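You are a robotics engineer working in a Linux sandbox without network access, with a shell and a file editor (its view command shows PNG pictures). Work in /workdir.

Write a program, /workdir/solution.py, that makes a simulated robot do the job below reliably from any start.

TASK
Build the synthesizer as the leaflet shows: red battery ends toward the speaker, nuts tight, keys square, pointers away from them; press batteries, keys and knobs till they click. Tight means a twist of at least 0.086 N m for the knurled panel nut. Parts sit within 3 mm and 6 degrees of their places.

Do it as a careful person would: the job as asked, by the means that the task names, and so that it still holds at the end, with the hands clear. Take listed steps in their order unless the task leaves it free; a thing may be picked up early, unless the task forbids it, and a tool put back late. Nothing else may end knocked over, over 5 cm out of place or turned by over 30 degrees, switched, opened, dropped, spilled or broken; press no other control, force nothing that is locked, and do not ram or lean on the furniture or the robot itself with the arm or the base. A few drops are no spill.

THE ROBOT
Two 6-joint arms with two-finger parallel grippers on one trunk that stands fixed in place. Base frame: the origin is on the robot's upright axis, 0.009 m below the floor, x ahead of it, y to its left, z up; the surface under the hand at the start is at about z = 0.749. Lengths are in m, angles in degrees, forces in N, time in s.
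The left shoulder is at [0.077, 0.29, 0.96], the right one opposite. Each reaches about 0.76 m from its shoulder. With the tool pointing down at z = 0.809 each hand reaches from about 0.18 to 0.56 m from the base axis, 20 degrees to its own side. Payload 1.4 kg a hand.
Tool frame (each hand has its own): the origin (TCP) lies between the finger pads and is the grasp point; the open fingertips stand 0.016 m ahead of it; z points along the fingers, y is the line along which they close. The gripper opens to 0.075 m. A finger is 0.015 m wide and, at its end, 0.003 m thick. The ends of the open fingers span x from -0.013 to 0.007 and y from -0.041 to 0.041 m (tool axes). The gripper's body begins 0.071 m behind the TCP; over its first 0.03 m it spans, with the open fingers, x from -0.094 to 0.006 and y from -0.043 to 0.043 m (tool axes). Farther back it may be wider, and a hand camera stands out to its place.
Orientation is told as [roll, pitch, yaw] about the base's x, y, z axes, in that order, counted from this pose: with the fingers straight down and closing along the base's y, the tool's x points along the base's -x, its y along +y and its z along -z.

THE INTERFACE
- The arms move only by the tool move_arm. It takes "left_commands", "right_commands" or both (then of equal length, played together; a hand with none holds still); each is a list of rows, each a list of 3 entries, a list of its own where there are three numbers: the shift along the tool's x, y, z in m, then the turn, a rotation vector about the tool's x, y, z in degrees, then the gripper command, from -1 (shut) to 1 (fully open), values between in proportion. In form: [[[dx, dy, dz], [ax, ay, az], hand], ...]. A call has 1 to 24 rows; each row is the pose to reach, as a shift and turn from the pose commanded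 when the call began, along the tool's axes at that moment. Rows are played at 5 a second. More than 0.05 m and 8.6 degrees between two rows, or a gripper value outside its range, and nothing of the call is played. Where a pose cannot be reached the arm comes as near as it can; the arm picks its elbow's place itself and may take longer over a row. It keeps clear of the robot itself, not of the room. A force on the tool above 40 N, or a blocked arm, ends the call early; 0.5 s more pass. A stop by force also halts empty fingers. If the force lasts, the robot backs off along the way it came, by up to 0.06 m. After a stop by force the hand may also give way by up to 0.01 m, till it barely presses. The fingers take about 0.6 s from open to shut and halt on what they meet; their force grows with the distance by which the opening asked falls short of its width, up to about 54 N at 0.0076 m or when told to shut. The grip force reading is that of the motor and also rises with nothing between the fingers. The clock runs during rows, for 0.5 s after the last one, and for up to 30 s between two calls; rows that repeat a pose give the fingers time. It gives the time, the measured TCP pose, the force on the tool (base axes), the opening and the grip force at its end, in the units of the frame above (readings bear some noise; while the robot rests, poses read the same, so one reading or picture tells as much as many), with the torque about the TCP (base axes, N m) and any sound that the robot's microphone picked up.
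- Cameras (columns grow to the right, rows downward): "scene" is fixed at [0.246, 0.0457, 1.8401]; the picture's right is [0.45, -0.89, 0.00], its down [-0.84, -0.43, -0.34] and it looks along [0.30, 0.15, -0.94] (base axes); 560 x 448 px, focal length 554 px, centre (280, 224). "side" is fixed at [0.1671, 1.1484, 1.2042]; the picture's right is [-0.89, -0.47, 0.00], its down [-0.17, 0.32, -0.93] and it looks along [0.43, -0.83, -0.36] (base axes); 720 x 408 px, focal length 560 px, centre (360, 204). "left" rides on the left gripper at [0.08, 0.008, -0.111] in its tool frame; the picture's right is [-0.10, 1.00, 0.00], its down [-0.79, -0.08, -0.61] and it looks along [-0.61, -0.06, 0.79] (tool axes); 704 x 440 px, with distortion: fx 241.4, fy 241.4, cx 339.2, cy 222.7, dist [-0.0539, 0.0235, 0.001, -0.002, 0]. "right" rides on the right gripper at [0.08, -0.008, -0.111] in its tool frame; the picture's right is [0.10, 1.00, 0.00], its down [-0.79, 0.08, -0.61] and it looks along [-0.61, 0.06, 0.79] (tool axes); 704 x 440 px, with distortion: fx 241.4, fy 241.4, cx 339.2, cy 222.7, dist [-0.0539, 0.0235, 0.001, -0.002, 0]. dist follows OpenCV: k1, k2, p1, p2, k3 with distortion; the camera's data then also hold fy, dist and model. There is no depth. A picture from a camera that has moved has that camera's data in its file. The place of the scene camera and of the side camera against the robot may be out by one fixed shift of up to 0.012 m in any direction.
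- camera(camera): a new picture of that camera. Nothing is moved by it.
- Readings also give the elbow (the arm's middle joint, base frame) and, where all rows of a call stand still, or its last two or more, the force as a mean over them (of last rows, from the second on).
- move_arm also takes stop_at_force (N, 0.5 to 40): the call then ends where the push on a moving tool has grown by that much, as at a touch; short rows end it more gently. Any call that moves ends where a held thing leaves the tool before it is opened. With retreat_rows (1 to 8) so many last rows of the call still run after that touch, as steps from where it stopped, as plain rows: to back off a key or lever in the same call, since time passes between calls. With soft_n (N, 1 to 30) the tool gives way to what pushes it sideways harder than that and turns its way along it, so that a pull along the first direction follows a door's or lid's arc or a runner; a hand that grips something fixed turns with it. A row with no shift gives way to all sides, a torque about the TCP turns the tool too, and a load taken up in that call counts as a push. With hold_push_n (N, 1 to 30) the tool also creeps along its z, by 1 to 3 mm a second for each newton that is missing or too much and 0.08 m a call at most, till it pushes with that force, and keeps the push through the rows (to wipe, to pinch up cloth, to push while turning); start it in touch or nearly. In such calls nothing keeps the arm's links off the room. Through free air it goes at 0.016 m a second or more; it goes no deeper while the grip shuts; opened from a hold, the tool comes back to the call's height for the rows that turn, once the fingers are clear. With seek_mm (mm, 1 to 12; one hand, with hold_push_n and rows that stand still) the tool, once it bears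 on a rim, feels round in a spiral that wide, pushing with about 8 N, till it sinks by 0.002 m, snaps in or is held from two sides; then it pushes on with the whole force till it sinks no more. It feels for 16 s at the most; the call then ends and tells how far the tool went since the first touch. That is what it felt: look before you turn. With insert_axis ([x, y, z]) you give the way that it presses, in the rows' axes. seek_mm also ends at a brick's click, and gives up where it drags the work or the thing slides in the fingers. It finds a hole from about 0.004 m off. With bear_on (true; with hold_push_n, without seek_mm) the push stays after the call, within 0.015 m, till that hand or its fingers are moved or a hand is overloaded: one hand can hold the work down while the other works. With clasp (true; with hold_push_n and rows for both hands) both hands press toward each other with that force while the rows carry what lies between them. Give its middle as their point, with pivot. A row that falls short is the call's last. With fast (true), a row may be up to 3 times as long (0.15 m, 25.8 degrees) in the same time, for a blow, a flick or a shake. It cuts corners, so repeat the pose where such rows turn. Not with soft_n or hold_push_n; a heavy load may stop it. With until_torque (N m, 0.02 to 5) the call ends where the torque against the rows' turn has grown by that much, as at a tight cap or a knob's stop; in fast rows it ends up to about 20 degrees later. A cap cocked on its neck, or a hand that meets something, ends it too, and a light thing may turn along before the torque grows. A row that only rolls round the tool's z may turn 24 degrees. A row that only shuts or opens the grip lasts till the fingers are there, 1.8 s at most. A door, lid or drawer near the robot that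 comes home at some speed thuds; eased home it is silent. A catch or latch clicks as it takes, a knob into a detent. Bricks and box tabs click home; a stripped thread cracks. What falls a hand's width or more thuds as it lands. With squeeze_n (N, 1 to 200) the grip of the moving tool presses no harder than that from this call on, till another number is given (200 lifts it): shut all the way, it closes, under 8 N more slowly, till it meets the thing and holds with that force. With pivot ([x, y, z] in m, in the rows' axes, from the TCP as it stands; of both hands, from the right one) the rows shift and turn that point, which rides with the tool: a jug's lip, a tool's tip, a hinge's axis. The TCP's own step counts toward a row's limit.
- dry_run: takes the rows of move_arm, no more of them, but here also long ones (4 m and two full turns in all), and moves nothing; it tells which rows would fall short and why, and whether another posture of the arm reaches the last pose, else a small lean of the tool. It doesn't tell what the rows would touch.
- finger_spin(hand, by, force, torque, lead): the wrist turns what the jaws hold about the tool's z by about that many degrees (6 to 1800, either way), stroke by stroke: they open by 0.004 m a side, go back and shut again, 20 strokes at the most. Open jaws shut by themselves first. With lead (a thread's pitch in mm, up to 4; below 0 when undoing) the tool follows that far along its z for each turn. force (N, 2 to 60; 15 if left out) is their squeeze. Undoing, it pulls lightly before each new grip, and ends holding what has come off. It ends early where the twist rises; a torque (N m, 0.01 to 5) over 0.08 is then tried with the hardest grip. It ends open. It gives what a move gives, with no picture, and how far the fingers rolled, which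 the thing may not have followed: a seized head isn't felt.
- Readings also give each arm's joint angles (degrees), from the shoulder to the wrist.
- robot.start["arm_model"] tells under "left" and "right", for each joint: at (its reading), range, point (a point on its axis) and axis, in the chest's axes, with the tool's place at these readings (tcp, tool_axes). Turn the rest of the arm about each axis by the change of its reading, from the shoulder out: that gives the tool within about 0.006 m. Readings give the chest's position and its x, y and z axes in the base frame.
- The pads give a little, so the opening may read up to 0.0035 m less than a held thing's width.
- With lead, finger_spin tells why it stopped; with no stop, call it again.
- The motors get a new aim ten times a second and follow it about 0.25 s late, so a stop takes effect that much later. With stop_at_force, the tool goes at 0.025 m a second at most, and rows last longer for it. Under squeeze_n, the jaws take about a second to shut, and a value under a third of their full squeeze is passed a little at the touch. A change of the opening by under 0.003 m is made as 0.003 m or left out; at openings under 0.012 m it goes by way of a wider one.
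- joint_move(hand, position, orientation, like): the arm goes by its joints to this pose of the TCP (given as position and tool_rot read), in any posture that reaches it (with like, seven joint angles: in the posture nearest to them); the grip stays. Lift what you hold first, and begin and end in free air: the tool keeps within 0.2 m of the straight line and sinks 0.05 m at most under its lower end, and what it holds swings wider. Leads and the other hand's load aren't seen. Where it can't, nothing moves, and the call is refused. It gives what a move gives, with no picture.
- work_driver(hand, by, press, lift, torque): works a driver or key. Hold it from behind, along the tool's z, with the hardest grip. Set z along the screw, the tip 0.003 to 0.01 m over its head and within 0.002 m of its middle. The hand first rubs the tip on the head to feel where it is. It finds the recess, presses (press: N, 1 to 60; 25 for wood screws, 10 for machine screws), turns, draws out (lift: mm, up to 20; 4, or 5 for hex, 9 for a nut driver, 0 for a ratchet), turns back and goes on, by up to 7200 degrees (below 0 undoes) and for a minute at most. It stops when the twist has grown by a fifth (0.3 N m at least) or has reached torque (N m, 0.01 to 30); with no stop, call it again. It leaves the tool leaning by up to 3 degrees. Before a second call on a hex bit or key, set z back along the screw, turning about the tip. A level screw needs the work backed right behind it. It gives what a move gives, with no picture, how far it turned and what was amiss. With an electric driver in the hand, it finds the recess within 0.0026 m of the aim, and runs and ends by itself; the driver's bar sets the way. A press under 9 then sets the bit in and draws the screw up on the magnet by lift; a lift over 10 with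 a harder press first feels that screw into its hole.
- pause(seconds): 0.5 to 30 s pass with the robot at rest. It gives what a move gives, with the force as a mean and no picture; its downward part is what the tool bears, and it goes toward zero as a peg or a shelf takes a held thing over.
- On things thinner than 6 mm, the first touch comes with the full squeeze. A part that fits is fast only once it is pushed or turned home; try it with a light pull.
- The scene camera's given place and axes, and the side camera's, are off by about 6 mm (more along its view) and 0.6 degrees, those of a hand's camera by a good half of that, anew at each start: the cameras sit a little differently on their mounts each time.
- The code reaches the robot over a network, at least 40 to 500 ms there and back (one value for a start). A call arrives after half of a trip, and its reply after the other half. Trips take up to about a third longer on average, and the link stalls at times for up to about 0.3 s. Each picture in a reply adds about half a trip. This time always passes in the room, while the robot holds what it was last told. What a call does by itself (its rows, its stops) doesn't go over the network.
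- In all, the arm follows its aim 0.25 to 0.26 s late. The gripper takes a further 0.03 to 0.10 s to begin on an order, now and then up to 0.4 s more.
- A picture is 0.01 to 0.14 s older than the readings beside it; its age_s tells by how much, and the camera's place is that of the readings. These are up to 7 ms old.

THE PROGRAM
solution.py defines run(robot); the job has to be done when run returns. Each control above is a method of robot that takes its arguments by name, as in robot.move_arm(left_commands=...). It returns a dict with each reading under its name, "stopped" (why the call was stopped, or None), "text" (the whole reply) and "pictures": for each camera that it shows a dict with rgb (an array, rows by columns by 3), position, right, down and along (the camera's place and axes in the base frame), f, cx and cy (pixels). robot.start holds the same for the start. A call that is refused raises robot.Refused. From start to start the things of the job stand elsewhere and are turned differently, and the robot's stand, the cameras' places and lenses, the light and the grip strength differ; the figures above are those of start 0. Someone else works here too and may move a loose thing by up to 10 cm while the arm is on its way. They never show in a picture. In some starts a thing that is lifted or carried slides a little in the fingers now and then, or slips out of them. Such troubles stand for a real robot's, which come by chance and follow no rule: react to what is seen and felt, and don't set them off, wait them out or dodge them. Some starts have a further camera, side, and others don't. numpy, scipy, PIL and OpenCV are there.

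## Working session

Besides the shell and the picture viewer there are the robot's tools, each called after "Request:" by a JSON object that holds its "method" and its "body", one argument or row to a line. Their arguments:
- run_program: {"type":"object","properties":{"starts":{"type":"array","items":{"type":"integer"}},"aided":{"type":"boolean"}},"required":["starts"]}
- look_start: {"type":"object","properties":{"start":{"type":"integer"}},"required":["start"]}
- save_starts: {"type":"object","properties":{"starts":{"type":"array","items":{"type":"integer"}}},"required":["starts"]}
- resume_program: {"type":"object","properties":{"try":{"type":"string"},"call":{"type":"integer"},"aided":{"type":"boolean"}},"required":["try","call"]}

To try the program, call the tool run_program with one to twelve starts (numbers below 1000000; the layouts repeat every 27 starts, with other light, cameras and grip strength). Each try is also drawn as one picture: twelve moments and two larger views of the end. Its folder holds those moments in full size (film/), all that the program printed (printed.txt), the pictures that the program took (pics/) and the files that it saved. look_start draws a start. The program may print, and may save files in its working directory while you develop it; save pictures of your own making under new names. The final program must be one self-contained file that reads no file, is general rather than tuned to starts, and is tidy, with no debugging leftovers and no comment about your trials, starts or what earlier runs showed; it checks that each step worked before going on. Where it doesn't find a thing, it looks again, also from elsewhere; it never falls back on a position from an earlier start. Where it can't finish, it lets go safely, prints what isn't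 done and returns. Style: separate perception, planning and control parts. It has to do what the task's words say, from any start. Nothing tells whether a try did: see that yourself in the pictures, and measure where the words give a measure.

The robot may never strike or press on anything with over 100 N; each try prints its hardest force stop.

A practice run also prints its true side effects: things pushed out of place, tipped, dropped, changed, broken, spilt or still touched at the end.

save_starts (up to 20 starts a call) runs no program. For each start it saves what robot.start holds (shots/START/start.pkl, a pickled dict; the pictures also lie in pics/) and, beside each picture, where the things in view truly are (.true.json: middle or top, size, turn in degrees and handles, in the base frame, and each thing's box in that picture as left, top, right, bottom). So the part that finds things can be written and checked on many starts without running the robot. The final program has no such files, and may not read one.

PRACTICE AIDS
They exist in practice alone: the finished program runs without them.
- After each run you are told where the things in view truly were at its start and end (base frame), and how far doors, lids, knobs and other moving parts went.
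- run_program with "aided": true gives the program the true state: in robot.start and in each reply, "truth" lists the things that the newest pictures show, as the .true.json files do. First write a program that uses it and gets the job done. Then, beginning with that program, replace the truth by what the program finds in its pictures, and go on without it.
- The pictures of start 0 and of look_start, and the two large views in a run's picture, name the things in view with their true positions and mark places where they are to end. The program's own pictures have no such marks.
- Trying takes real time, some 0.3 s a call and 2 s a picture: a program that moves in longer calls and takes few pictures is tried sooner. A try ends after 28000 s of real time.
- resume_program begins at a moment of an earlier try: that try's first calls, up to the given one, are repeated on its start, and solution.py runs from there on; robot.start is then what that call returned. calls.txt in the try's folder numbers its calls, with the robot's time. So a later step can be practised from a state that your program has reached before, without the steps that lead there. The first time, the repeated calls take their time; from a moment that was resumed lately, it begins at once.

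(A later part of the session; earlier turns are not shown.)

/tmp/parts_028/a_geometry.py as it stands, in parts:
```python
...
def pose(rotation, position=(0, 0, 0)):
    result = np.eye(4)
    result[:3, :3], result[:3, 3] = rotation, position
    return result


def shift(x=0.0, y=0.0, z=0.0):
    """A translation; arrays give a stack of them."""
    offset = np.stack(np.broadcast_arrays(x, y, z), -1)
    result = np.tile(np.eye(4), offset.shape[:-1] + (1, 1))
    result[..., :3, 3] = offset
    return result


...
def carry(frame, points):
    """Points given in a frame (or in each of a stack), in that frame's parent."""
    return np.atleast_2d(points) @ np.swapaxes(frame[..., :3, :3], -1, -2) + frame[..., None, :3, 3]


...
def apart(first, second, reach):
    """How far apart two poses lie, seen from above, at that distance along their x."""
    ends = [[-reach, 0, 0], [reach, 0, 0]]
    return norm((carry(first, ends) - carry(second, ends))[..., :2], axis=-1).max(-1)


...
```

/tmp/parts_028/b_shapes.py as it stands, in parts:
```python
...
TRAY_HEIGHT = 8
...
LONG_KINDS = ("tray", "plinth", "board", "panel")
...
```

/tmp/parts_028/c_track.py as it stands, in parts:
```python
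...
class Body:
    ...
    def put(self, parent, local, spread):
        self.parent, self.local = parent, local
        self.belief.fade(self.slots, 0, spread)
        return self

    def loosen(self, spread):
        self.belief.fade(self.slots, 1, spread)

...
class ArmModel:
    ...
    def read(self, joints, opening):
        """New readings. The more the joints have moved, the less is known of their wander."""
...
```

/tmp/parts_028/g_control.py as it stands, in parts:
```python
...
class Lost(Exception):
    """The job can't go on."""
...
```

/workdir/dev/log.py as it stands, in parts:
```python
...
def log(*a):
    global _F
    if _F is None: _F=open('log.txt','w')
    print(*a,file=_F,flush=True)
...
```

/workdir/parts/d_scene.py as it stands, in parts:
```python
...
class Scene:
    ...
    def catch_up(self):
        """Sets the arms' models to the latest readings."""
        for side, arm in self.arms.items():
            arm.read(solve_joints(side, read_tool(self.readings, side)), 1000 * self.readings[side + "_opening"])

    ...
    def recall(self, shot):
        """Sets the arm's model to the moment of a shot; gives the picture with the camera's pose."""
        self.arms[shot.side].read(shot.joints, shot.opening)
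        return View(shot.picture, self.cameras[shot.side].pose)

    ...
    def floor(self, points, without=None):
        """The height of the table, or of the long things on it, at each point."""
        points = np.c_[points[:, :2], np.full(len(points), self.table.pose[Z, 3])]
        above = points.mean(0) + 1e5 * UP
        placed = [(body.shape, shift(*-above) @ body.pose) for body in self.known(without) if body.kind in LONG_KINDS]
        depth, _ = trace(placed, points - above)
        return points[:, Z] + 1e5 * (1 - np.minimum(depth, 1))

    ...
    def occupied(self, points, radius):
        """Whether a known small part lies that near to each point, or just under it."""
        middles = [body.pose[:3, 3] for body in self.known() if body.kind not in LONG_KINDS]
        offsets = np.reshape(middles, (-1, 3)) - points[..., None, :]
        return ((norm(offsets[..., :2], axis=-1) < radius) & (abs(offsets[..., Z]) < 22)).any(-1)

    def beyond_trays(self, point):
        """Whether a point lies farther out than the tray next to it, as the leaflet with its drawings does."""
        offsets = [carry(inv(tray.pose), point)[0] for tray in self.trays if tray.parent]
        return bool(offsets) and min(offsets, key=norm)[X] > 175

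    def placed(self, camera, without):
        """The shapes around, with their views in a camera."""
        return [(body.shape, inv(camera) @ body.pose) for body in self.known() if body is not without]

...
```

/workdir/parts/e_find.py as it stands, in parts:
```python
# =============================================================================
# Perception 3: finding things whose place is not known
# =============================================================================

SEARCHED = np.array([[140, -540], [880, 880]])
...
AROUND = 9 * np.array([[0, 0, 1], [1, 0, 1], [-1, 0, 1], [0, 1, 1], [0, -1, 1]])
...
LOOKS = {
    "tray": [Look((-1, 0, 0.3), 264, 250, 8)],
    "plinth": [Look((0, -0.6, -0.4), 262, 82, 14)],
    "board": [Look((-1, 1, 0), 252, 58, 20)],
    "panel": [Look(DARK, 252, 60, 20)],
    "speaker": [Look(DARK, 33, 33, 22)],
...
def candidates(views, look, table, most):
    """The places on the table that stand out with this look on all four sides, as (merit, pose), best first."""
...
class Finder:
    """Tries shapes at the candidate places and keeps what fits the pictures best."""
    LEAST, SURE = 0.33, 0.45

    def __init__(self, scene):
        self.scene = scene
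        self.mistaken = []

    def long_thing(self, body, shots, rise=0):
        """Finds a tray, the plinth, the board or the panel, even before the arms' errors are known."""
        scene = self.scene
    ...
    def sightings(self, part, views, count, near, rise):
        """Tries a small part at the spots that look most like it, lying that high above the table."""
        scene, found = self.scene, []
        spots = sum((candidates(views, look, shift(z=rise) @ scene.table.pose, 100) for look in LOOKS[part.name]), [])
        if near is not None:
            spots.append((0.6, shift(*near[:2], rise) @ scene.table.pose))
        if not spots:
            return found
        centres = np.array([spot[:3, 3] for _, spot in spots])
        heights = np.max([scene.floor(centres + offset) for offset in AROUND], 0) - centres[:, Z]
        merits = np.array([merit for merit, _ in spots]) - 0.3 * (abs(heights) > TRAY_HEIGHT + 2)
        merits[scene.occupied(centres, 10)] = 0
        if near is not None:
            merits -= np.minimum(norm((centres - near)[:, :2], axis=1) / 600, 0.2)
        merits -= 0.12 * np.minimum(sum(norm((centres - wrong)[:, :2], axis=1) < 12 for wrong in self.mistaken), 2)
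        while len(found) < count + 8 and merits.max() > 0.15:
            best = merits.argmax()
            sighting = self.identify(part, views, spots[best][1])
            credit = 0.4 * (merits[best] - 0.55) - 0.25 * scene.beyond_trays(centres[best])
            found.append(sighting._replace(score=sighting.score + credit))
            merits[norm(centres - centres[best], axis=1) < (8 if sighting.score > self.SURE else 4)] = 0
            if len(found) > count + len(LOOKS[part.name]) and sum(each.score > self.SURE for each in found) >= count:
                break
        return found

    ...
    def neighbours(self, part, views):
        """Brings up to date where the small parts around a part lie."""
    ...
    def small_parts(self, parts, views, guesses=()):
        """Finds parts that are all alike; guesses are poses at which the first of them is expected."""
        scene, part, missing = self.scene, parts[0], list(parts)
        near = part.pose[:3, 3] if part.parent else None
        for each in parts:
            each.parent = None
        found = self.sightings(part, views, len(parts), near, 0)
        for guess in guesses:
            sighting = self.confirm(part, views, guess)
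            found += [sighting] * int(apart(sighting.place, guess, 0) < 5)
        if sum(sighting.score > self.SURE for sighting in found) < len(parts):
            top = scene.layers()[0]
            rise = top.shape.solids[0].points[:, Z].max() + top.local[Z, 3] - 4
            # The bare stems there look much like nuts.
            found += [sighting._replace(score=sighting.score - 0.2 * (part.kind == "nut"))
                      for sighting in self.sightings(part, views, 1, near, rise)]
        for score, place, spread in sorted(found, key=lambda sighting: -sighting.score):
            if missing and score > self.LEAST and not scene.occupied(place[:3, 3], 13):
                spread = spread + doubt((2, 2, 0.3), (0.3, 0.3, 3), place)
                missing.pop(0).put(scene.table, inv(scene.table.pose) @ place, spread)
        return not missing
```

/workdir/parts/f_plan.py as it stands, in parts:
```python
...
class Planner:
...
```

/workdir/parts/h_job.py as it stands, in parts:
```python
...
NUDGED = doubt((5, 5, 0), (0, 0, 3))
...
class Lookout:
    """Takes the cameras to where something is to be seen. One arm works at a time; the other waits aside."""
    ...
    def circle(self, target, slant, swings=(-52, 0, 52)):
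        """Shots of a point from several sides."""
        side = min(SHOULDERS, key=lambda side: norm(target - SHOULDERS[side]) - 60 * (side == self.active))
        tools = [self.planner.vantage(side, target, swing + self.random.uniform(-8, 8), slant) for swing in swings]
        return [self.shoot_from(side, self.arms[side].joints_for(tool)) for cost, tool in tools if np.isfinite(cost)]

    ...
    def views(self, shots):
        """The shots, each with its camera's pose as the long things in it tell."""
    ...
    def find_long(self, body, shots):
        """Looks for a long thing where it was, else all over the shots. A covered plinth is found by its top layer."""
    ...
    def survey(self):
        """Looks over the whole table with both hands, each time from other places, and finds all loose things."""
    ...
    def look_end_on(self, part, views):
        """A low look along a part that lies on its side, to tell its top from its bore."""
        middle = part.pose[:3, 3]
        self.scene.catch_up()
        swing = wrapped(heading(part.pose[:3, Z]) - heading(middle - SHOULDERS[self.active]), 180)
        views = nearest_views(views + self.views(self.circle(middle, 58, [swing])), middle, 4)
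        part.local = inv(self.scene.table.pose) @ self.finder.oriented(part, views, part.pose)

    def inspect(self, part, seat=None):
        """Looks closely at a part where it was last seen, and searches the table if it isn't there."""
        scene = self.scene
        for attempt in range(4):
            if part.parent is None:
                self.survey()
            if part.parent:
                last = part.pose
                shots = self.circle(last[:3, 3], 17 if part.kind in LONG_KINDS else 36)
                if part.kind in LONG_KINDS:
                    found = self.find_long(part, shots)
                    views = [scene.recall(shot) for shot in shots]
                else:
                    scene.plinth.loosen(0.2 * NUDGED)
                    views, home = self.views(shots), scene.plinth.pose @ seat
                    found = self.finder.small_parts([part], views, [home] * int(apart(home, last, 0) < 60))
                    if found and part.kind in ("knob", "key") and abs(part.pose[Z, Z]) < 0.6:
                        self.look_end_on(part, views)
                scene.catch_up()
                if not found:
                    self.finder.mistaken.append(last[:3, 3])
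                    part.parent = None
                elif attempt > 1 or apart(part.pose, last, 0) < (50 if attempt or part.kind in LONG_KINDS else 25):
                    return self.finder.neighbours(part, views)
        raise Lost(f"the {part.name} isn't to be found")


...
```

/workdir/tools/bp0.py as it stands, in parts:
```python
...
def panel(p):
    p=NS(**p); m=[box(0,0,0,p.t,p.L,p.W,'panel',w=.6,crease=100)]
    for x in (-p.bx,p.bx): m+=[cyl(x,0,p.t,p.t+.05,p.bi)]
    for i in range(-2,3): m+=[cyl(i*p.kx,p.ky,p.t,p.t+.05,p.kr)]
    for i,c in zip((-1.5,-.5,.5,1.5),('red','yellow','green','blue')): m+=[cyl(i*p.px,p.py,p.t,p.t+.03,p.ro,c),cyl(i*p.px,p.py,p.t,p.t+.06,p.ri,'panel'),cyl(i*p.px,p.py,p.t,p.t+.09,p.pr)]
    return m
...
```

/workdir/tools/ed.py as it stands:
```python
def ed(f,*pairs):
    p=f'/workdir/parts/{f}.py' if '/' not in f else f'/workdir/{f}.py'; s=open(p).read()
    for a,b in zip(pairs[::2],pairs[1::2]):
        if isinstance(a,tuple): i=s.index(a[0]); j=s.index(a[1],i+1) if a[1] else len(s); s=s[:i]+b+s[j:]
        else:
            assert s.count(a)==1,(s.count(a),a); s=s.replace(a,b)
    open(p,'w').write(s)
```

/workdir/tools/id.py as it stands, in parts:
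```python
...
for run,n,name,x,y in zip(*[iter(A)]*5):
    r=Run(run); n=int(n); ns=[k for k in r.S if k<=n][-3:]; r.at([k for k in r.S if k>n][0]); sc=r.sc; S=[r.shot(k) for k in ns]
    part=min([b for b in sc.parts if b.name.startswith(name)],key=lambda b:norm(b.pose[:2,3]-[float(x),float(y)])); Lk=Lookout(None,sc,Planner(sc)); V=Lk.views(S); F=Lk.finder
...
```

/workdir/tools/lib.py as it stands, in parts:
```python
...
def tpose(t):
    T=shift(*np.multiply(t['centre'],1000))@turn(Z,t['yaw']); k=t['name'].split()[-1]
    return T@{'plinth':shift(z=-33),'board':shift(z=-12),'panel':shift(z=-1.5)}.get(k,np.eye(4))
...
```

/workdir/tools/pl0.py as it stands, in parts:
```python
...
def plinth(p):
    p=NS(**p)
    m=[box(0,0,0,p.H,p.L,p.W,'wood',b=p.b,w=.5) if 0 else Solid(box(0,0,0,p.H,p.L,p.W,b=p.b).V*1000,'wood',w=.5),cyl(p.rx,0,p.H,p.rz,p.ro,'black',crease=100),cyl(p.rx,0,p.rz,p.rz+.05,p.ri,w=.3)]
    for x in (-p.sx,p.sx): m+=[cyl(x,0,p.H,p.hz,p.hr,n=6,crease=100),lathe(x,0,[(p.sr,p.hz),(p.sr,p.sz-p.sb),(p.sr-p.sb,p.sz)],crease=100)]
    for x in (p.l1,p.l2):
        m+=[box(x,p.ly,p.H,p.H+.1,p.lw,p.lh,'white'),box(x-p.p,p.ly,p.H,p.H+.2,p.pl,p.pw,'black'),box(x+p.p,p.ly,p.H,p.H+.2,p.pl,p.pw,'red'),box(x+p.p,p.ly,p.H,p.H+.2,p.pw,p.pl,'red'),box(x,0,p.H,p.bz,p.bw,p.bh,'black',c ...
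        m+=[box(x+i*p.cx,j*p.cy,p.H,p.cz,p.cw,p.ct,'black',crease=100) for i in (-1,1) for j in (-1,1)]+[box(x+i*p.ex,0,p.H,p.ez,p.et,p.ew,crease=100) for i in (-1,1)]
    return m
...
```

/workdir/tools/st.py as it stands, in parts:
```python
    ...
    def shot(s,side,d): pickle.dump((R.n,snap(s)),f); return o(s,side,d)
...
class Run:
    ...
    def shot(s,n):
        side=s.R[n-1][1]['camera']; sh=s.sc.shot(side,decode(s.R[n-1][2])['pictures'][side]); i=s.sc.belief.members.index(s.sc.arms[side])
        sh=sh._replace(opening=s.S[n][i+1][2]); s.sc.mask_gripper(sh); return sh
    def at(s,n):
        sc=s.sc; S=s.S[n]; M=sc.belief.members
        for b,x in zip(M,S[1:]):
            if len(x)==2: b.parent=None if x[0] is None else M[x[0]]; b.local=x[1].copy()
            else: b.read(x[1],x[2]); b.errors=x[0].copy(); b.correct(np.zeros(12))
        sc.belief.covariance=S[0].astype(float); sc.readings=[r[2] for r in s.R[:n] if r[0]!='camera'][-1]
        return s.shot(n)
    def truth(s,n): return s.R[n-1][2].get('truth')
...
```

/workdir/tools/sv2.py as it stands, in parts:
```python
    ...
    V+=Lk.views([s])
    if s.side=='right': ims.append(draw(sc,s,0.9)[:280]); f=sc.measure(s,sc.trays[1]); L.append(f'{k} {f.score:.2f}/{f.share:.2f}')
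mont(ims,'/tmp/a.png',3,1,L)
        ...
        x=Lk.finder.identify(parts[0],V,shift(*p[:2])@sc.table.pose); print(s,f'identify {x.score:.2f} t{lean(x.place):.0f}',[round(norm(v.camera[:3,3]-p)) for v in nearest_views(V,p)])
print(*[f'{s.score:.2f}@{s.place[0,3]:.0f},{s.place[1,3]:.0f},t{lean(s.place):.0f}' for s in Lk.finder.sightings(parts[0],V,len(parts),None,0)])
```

View /tmp/a.png

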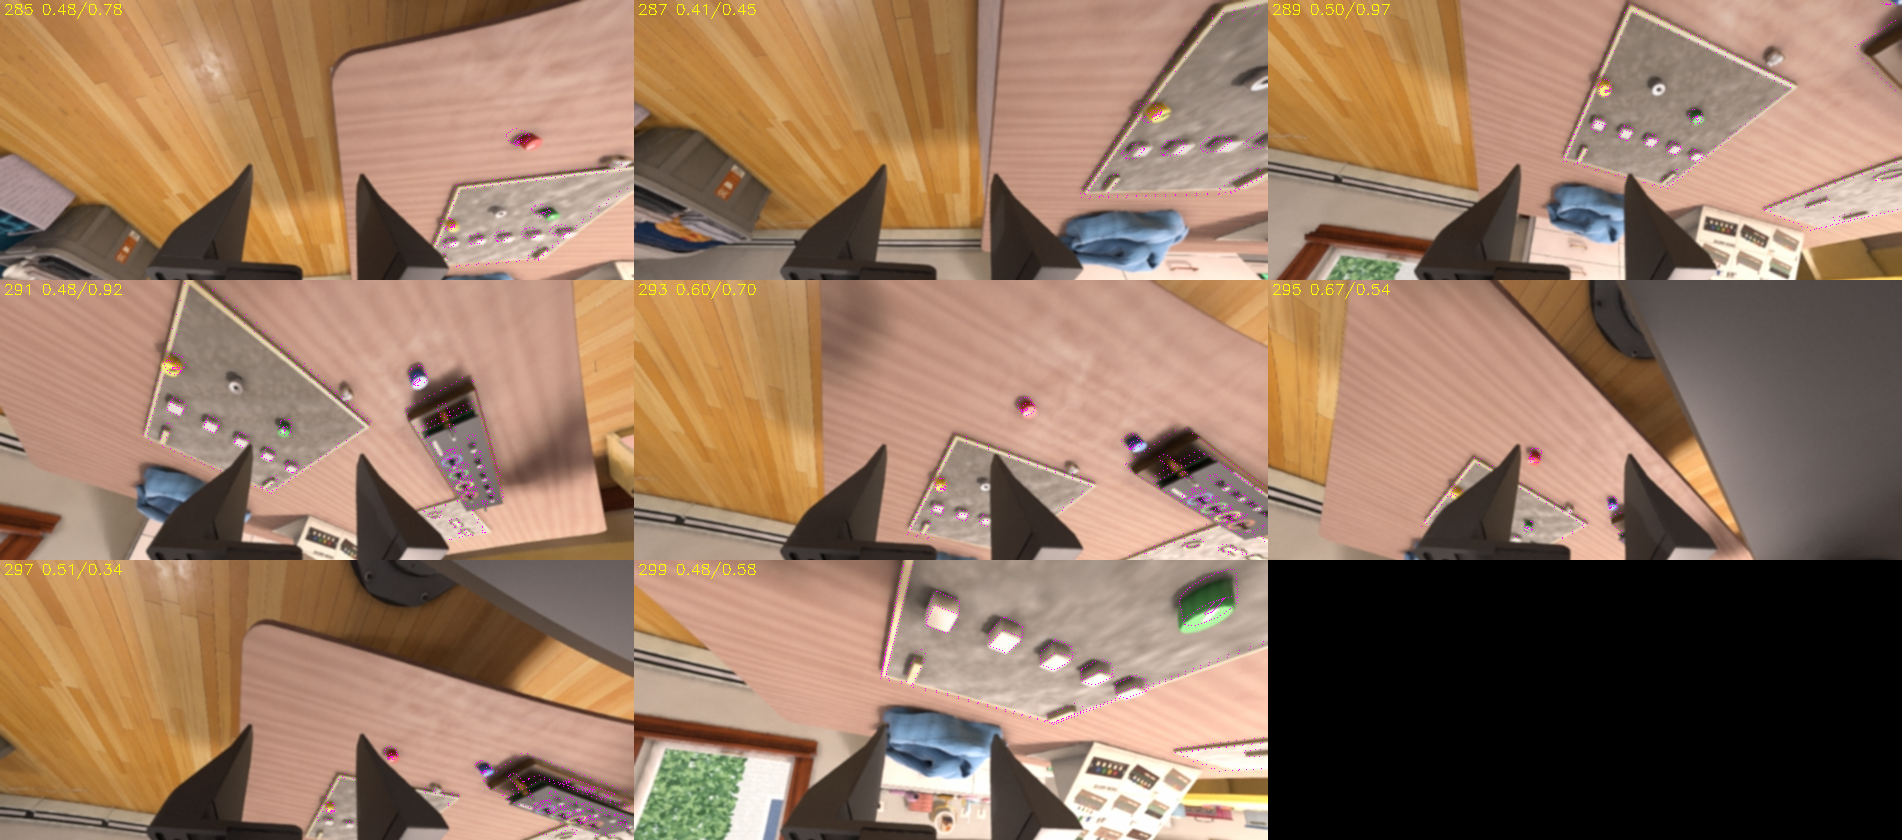

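```bash
cd /workdir && cat > tools/nutc.py <<'E'
# nutc.py glob k/n : ranks of the true nuts among candidates, after the first survey
exec(open('/workdir/tools/st.py').read().split("if __name__")[0])
import re
runs=sorted(d.split('/')[-2] for d in glob.glob(f'/workdir/runs/{sys.argv[1]}/states.pkl')); k,n=map(int,sys.argv[2].split('/'))
for run in runs[k::n]:
    txt=open(f'/workdir/runs/{run}/log.txt',errors='ignore').read(); r=Run(run)
    ns=sorted(r.S)[:23]; side=[r.R[q-1][1]['camera'] for q in ns]; ns=ns[:20]; r.at(sorted(r.S)[20]); sc=r.sc; S=[r.shot(q) for q in ns]
    Lk=Lookout(None,sc,Planner(sc))
    for p in sc.nuts: p.parent=None
    V=Lk.views(S); T={tuple(np.round(t['centre'],2)):t for q in ns for t in r.truth(q) or []}.values(); d0=sc.panel.pose[:3,3]-[tpose(t)[:3,3] for t in T if 'front' in t['name']][0]
    def ranked(C):
        c=np.array([q[:3,3] for _,q in C]); h=np.max([sc.floor(c+o) for o in AROUND],0)-c[:,2]; m=np.array([m for m,_ in C])-0.3*(abs(h)>10)-0.25*np.array([sc.beyond_trays(x) for x in c]); m[sc.occupied(c,10)]=0; out=[]
        while len(out)<25 and m.max()>0.1: i=m.argmax(); out.append((m[i],c[i])); m[norm(c-c[i],axis=1)<6]=0
        return out
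    R=[ranked(candidates(V,look,sc.table.pose,100)) for look in LOOKS['nut']]+[ranked(sum((candidates([v],look,sc.table.pose,25) for v in V),[])) for look in LOOKS['nut']]
    for t in T:
        if 'nut' in t['name']:
            p=tpose(t)[:3,3]+d0; s=f"{run[9:]:3} z{p[2]-sc.table.pose[2,3]:2.0f} t{t['tilt']:3}"
            for j,C in enumerate(R):
                i=[i for i,(m,q) in enumerate(C) if norm((q-p)[:2])<8]; s+=' |'*(j==5)+(f' {i[0]:2}:{C[i[0]][0]*100:2.0f}' if i else '   -  ')
            print(s,flush=True)
E
(python tools/nutc.py '0[23][1678]*' 0/2 > /tmp/n0.txt 2>&1 & python tools/nutc.py '0[23][1678]*' 1/2 > /tmp/n1.txt 2>&1; wait); sort -n /tmp/n0.txt /tmp/n1.txt
```

```text
44  z 7 t  0   -    0:61  0:70 19:32  0:57 |  1:69  2:67  0:74   -    1:67
44  z15 t  0  0:63   -     -     -    3:42 |  0:74  0:74 10:47   -    0:72
53  z15 t  0  0:66   -     -     -    0:50 |  0:70  0:70  5:54   -    0:71
53  z15 t  0  1:62   -     -     -    4:39 |  1:65  1:66  3:55   -    1:70
71  z 7 t  0   -    0:60  1:59 17:33  0:52 |  0:70  0:71  0:67 22:53  1:65
71  z15 t  0  0:65   -     -     -    2:43 |  1:70  1:70  5:53   -    0:74
75  z16 t  0  0:67   -   20:28  1:53  0:51 |  0:76  0:75  2:61   -    0:77
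75  z16 t  0  1:58 14:36   -    8:47  5:36 |  1:68  2:67 14:48  2:66  1:67
76  z 7 t  0   -    0:62  0:71 11:42  1:46 |  1:66  1:65  0:71   -    0:63
76  z15 t  0  0:66   -    5:39   -    0:49 |  0:72  0:74  7:56 16:53  1:61
80  z15 t  0  0:64   -   21:26   -   11:32 |  1:66  1:68  2:57   -    0:70
80  z15 t  0  1:64   -     -     -    1:43 |  0:69  0:68 19:44 21:50  1:68
82  z 8 t 90   -     -    0:65 19:34  3:44 |   -     -    0:68   -    1:67
82  z15 t  0  0:71 13:33 24:24   -    0:64 |  0:75  0:75 10:45   -    0:76
90  z 8 t  0   -    0:58  0:69   -    0:65 |  0:69  0:70  0:71   -    0:74
90  z16 t  0  1:48   -     -    6:44 15:31 |  2:57  5:54   -     -    1:64
98  z 7 t  0   -    0:64  0:66 20:32  0:55 |  1:67  2:69  0:71   -    1:67
98  z15 t  0  0:66   -     -     -    1:52 |  0:70  0:74 11:44   -    0:75
107 z15 t  0  0:67   -     -     -    0:43 |  0:71  0:71 20:43 20:50  0:69
107 z15 t  0  1:60   -   15:29   -    4:34 |  1:65  1:65  1:59   -    1:66
108 z 7 t  0   -    1:51  2:59   -    2:48 |  3:59  2:61  2:61   -    1:67
108 z15 t  0  0:63   -     -     -    3:43 |  0:70  0:72   -    2:61  0:69
109 z 8 t 90   -     -    0:65 23:32  4:38 |   -     -    0:70   -    2:64
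109 z15 t  0  0:64   -     -     -    0:56 |  0:74  0:74  8:45  5:62  0:75
110 z15 t  0  0:59   -     -     -    2:50 |  0:74  0:73   -   22:48  1:75
110 z15 t  0  1:54   -     -     -    1:55 |  1:71  1:71   -     -    2:73
111 z16 t  0  0:59   -     -     -    0:57 |  0:69  0:69  9:49   -    0:74
111 z16 t  0  1:58   -   20:25   -    2:41 |  1:66  1:64  5:55 19:53  1:69
112 z 7 t  0   -    1:59  0:70   -    0:62 |  1:66  0:69  0:75   -    0:69
112 z 7 t  0 13:34  0:63  1:69   -    1:56 |  0:67  1:67  1:69   -    1:63
113 z 3 t  0   -    0:45  0:59   -    0:51 |  4:56  1:63  0:70   -    1:65
113 z11 t  0 21:23 16:24   -     -    1:45 |  0:69  0:70 13:46   -    0:74
114 z 8 t 90   -     -    0:70   -    0:59 |   -     -    0:73   -    0:75
114 z15 t  0  0:58   -     -     -    2:46 |  0:65  0:67 19:38   -    1:72
115 z 7 t  0  7:39  0:67  0:65   -    0:65 |  1:70  1:70  0:68   -    0:72
115 z15 t  0  0:66 23:26   -     -    5:39 |  0:72  0:71  5:54   -    1:70
116 z 7 t  0 16:29  0:63  0:68   -    0:55 |  1:67  1:66  0:68   -    1:65
116 z15 t  0  0:64   -    9:32   -    1:44 |  0:71  0:71 10:45  9:55  0:69
117 z 8 t  0   -    0:63  0:70   -    0:58 |  0:71  0:73  0:73   -    0:70
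117 z16 t  0  0:58   -     -     -   11:29 |  1:65  1:63 24:33   -    1:64
118 z15 t  0  0:48   -    9:26   -    2:39 |  0:63  0:67  6:49   -    0:58
118 z15 t  0  1:47   -   13:25   -    7:28 |  1:61  1:62 12:46   -    6:46
119 z12 t  0   -     -   15:33   -     -   |  2:64  1:66  1:68   -    5:59
119 z20 t  0   -     -     -     -     -   |  3:63  3:63 10:58   -   10:54
120 z 8 t  0  0:65  0:65  0:75   -    0:57 |  0:69  0:71  0:76 10:54  1:61
120 z16 t  0  1:55   -     -   12:38  1:42 |  1:69  1:70   -    8:56  0:67
121 z 7 t  0   -    2:45  0:64 13:39  1:47 |  6:53  3:56  1:69   -    4:56
121 z 7 t  0  7:39  6:40  3:58   -    0:63 |  0:72  0:70  0:71 21:54  0:72
122 z 8 t  0   -     -     -     -     -   |  0:71   -     -     -    3:60
122 z16 t  0   -     -     -    4:43   -   |   -     -     -   11:59   -  
123 z15 t  0  1:43   -     -     -    0:50 |  1:68  0:71   -     -    1:70
123 z15 t  0  5:34   -     -     -    1:44 |  0:68  1:70   -     -    0:72
124 z 3 t  0   -    1:52  1:68   -    1:53 |  3:60  0:67  1:71  8:58  1:65
124 z 3 t  0 11:29  0:55  2:67   -    0:53 |  0:64  1:65  0:73   -    0:69
125 z 7 t  0   -    0:61  0:64 16:32  0:59 |  1:69  1:67  0:70   -    1:71
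125 z15 t  0  0:65   -     -     -    3:42 |  0:71  0:73 18:39 24:50  0:74
126 z 7 t  0 11:37  0:57  0:70 23:31  1:41 |  1:63  2:60  0:66   -    1:59
126 z15 t  0  0:64   -   23:22   -    0:44 |  0:69  0:68 17:47   -    0:68
127 z15 t  0  0:67   -   12:26  2:48  2:41 |  0:75  0:75  5:49  7:59  0:74
127 z15 t  0  1:64  5:35  3:33   -    1:44 |  1:72  1:72  2:58   -    1:70
138 z15 t  0  0:68  9:35 24:23   -   22:23 |  1:71  1:73  4:49 14:58  1:59
138 z15 t  0  1:67   -     -     -    0:47 |  0:72  0:74 19:40  8:61  0:72
139 z 7 t  0   -    0:64  1:69   -    0:65 |  1:67  0:69  0:74   -    0:70
139 z 7 t  0 11:34  1:63  0:70   -    1:58 |  0:68  1:68  2:70   -    1:64
140 z 7 t  0   -    0:56  0:70 22:31  1:49 |  4:52  2:57  0:71 15:46  2:59
140 z15 t  0  0:61   -     -     -    0:53 |  0:70  0:70   -     -    0:72
141 z 8 t 90   -     -    3:40   -    1:48 |   -     -    0:71   -    0:73
141 z15 t  0   -     -     -     -   24:29 |  0:63  3:58   -    0:68  6:61
142 z 8 t  0 18:31  0:64  0:76   -    0:55 |  1:65  1:67  0:75   -    0:68
142 z16 t  0  0:61 15:34 18:28   -   13:29 |  0:71  0:70  4:60  1:69  1:68
143 z 8 t  0 21:30  0:64  0:65   -    1:51 |  0:66  1:66  0:66   -    1:62
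143 z16 t  0  0:65   -    8:32   -    0:52 |  1:65  0:70  6:49 11:57  0:65
144 z 8 t  0 19:30  0:63  0:68   -    0:55 |  0:72  0:71  0:72   -    0:69
144 z16 t  0  0:61   -     -     -     -   |  1:67  1:67 18:40   -    1:63
145 z15 t  0  0:65   -    3:39   -    1:45 |  0:67  0:69  2:59   -    0:62
145 z15 t  0  1:60 16:26  6:37   -    3:38 |  1:65  1:63  7:54 24:49  3:54
147 z 8 t  0  0:70  0:72  0:73   -    0:64 |  0:74  0:74  0:74  9:56  2:66
147 z16 t  0  1:68   -     -     -    1:49 |  1:71  1:73   -     -    0:68
148 z 6 t  0   -     -     -     -     -   |   -     -     -     -     -  
148 z 6 t  0   -    0:54  0:69   -    1:63 |  1:62  1:61  0:71   -    0:68
```

```bash
cd /workdir && python - <<'E'
exec(open('tools/ed.py').read())
ed('e_find','''        scene, found = self.scene, []
        spots = sum((candidates(views, look, shift(z=rise) @ scene.table.pose, 100) for look in LOOKS[part.name]), [])
''','''        scene, level, spots, found = self.scene, shift(z=rise) @ self.scene.table.pose, [], []
        for look in LOOKS[part.name]:
            spots += candidates(views, look, level, 100)
            spots += [(merit - 0.15, spot) for view in views for merit, spot in candidates([view], look, level, 20)]
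''','''        heights = np.max([scene.floor(centres + offset) for offset in AROUND], 0) - centres[:, Z]
        merits = np.array([merit for merit, _ in spots]) - 0.3 * (abs(heights) > TRAY_HEIGHT + 2)
''','''        heights = np.max([scene.floor(centres + offset) for offset in AROUND], 0) - centres[:, Z]
        far_out = scene.beyond_trays(centres)
        merits = np.array([merit for merit, _ in spots]) - 0.3 * (abs(heights) > TRAY_HEIGHT + 2) - 0.25 * far_out
''','0.25 * scene.beyond_trays(centres[best])','0.15 * far_out[best]','while len(found) < count + 8 and','while len(found) < count + (14 if near is None else 8) and',
'(8 if sighting.score > self.SURE else 4)','(9 if sighting.score > self.SURE else 5)')
ed('d_scene',('    def beyond_trays','    def placed'),'''    def beyond_trays(self, points):
        """Whether each point lies farther out than the tray next to it, as the leaflet with its drawings does."""
        offsets = np.array([carry(inv(tray.pose), points) for tray in self.trays if tray.parent] or [0 * points])
        return np.choose(norm(offsets, axis=2).argmin(0), offsets[..., X]) > 175

''')
ed('tools/sv2',"print(*[f'{s.score","t0=time.process_time(); print(*[f'{s.score","None,0)])","None,0)],round(time.process_time()-t0,1))","if s.side=='right'","if s.side==os.environ.get('SIDE','right')")
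E
python tools/sv2.py 031_start141 2 44 nut;  SIDE=left python tools/sv2.py 031_start141 260 302 nut
```

```text
[395.  62. 750.] t90 | top 0.58 0.53 - | top 0.55 0.48 - | top 0.67 0.62 #12 0.40 | top 0.66 0.55 - | top 0.66 0.49 #10 0.48 identify 0.38 t71 [252, 287, 290]
[486. -40. 757.] t0 | top 0.58 0.53 - | top 0.55 0.48 #50 0.29 | top 0.67 0.62 - | top 0.66 0.55 #29 0.40 | top 0.66 0.49 #61 0.29 identify 0.65 t0 [201, 286, 293]
0.04@272,540,t0 0.03@466,477,t0 0.36@399,62,t90 0.39@578,-75,t52 0.32@423,485,t68 0.39@369,658,t90 -0.00@269,530,t0 0.64@488,-37,t0 0.46@374,634,t52 9.9
[395.  61. 748.] t90 | top 0.50 0.38 - | top 0.54 0.49 - | top 0.77 0.34 #1 0.48 | top 0.57 0.45 - | top 0.63 0.50 #3 0.53 identify 0.32 t90 [277, 290, 304]
[486. -41. 755.] t0 | top 0.50 0.38 - | top 0.54 0.49 - | top 0.77 0.34 - | top 0.57 0.45 #33 0.32 | top 0.63 0.50 - identify 0.65 t0 [276, 302, 354]
0.34@396,62,t90 0.42@376,632,t52 0.44@382,574,t52 0.64@491,-40,t0 0.39@370,660,t52 0.64@491,-40,t0 0.18@156,161,t90 0.39@386,549,t52 7.6
```

View /tmp/a.png

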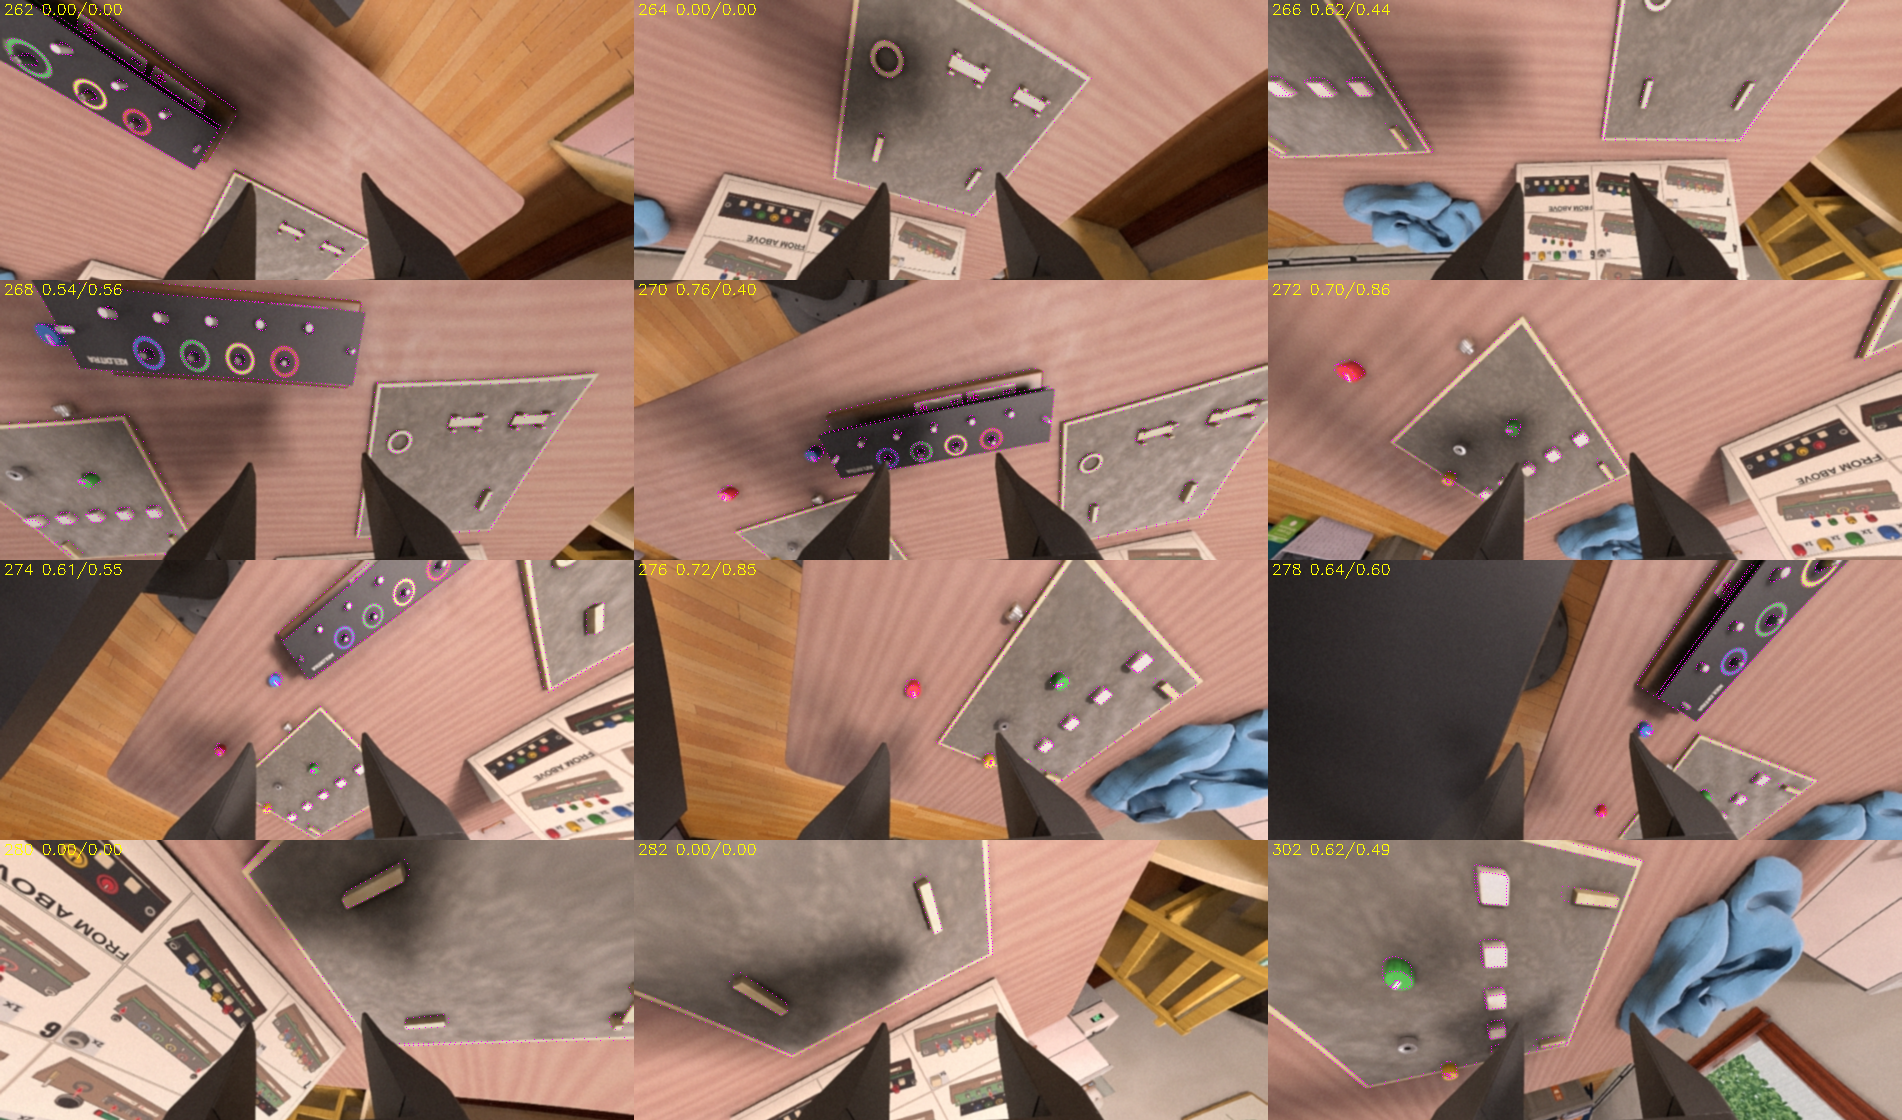

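```bash
cd /workdir && python - <<'E'
exec(open('tools/ed.py').read())
ed('e_find','''        self.mistaken = []
''','''        self.mistaken, self.possible = [], {}
''','''        for score, place, spread in sorted(found, key=lambda sighting: -sighting.score):
''','''        found.sort(key=lambda sighting: -sighting.score)
        self.possible[part.name] = [place for score, place, _ in found if score > self.FAINT]
        for score, place, spread in found:
''','LEAST, SURE = 0.33, 0.45','FAINT, LEAST, SURE = 0.24, 0.33, 0.45')
ed('h_job',('    def inspect(self, part, seat=None):','''

# =============================================================================
# The job 2'''),'''    def look_closely(self, part, seat):
        """Looks at a part where it was last seen, and again if it lies aside from there; tells whether it was found."""
        scene = self.scene
        for leeway in (50 if part.kind in LONG_KINDS else 25, 50, np.inf):
            last = part.pose
            shots = self.circle(last[:3, 3], 17 if part.kind in LONG_KINDS else 36)
            if part.kind in LONG_KINDS:
                found = self.find_long(part, shots)
                views = [scene.recall(shot) for shot in shots]
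            else:
                scene.plinth.loosen(0.2 * NUDGED)
                views, home = self.views(shots), scene.plinth.pose @ seat
                found = self.finder.small_parts([part], views, [home] * int(apart(home, last, 0) < 60))
                if found and part.kind in ("knob", "key") and abs(part.pose[Z, Z]) < 0.6:
                    self.look_end_on(part, views)
            scene.catch_up()
            if not found:
                self.finder.mistaken.append(last[:3, 3])
                part.parent = None
                return False
            if apart(part.pose, last, 0) < leeway:
                self.finder.neighbours(part, views)
                return True

    def inspect(self, part, seat=None):
        """Finds just how a part lies: where it was last seen, or else at the likeliest places all over the table."""
        scene = self.scene
        if part.parent and self.look_closely(part, seat):
            return
        for _ in range(4):
            self.survey()
            others, visited = self.finder.possible.get(part.name, []), [part.pose]
            if part.parent and self.look_closely(part, seat):
                return
            for place in others:
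                if len(visited) < 5 and apart(np.array(visited), place, 0).min() > 25 and not scene.occupied(place[:3, 3], 13):
                    visited.append(place)
                    if self.look_closely(part.put(scene.table, inv(scene.table.pose) @ place, NUDGED), seat):
                        return
        raise Lost(f"the {part.name} isn't to be found")
''')
E
grep -a "sight nut.*,t5[0-9]" runs/02[678]*/log.txt runs/031*/log.txt | grep -a "nut [0-9]* 0.[4-9][0-9]@[-0-9,]*t5" | cut -c6-110; grep -an -A6 "> inspect nut  #242" runs/031_start141/log.txt | head -3; sed -i 's/r.at(\[k for k in r.S if k>n\]\[0\])/r.at([k for k in r.S if k>n][0])/' tools/id.py; python tools/id.py 031_start141 248 nut 378 557 031_start141 410 nut 397 60
```

```text
028_start119/log.txt:     sight nut 0 0.47@431,615,t52 0.37@560,620,t74 0.36@436,641,t90
028_start122/log.txt:     sight nut 14 0.41@307,278,t52 0.41@495,469,t90
028_start122/log.txt:     sight nut 14 0.41@336,549,t52 0.35@337,552,t52
031_start141/log.txt:     sight nut 0 0.43@378,557,t53 0.25@369,643,t53
031_start141/log.txt:     sight nut 0 0.43@380,633,t52 0.43@383,550,t52 0.37@379,633,t52
031_start148/log.txt:     sight nut 14 0.50@637,-68,t52 0.46@630,52,t90
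193:> inspect nut  #242 t531
194-     sight nut 0 0.43@378,557,t53 0.25@369,643,t53
195-     sight nut 51 0.18@378,634,t90
031_start141 248 0.48 0.63@[377. 579. 756.] t53 0.35@[364. 660. 756.] t90 0.27@[369. 663. 759.] t21 0.25@[386. 552. 755.] t0 0.22@[370. 660. 757.] t180
031_start141 410 0.56 0.56@[397.  61. 749.] t90 0.44@[403.  56. 749.] t52 0.39@[404.  56. 749.] t12 0.38@[403.  69. 751.] t29 0.31@[393.  62. 754.] t180
```

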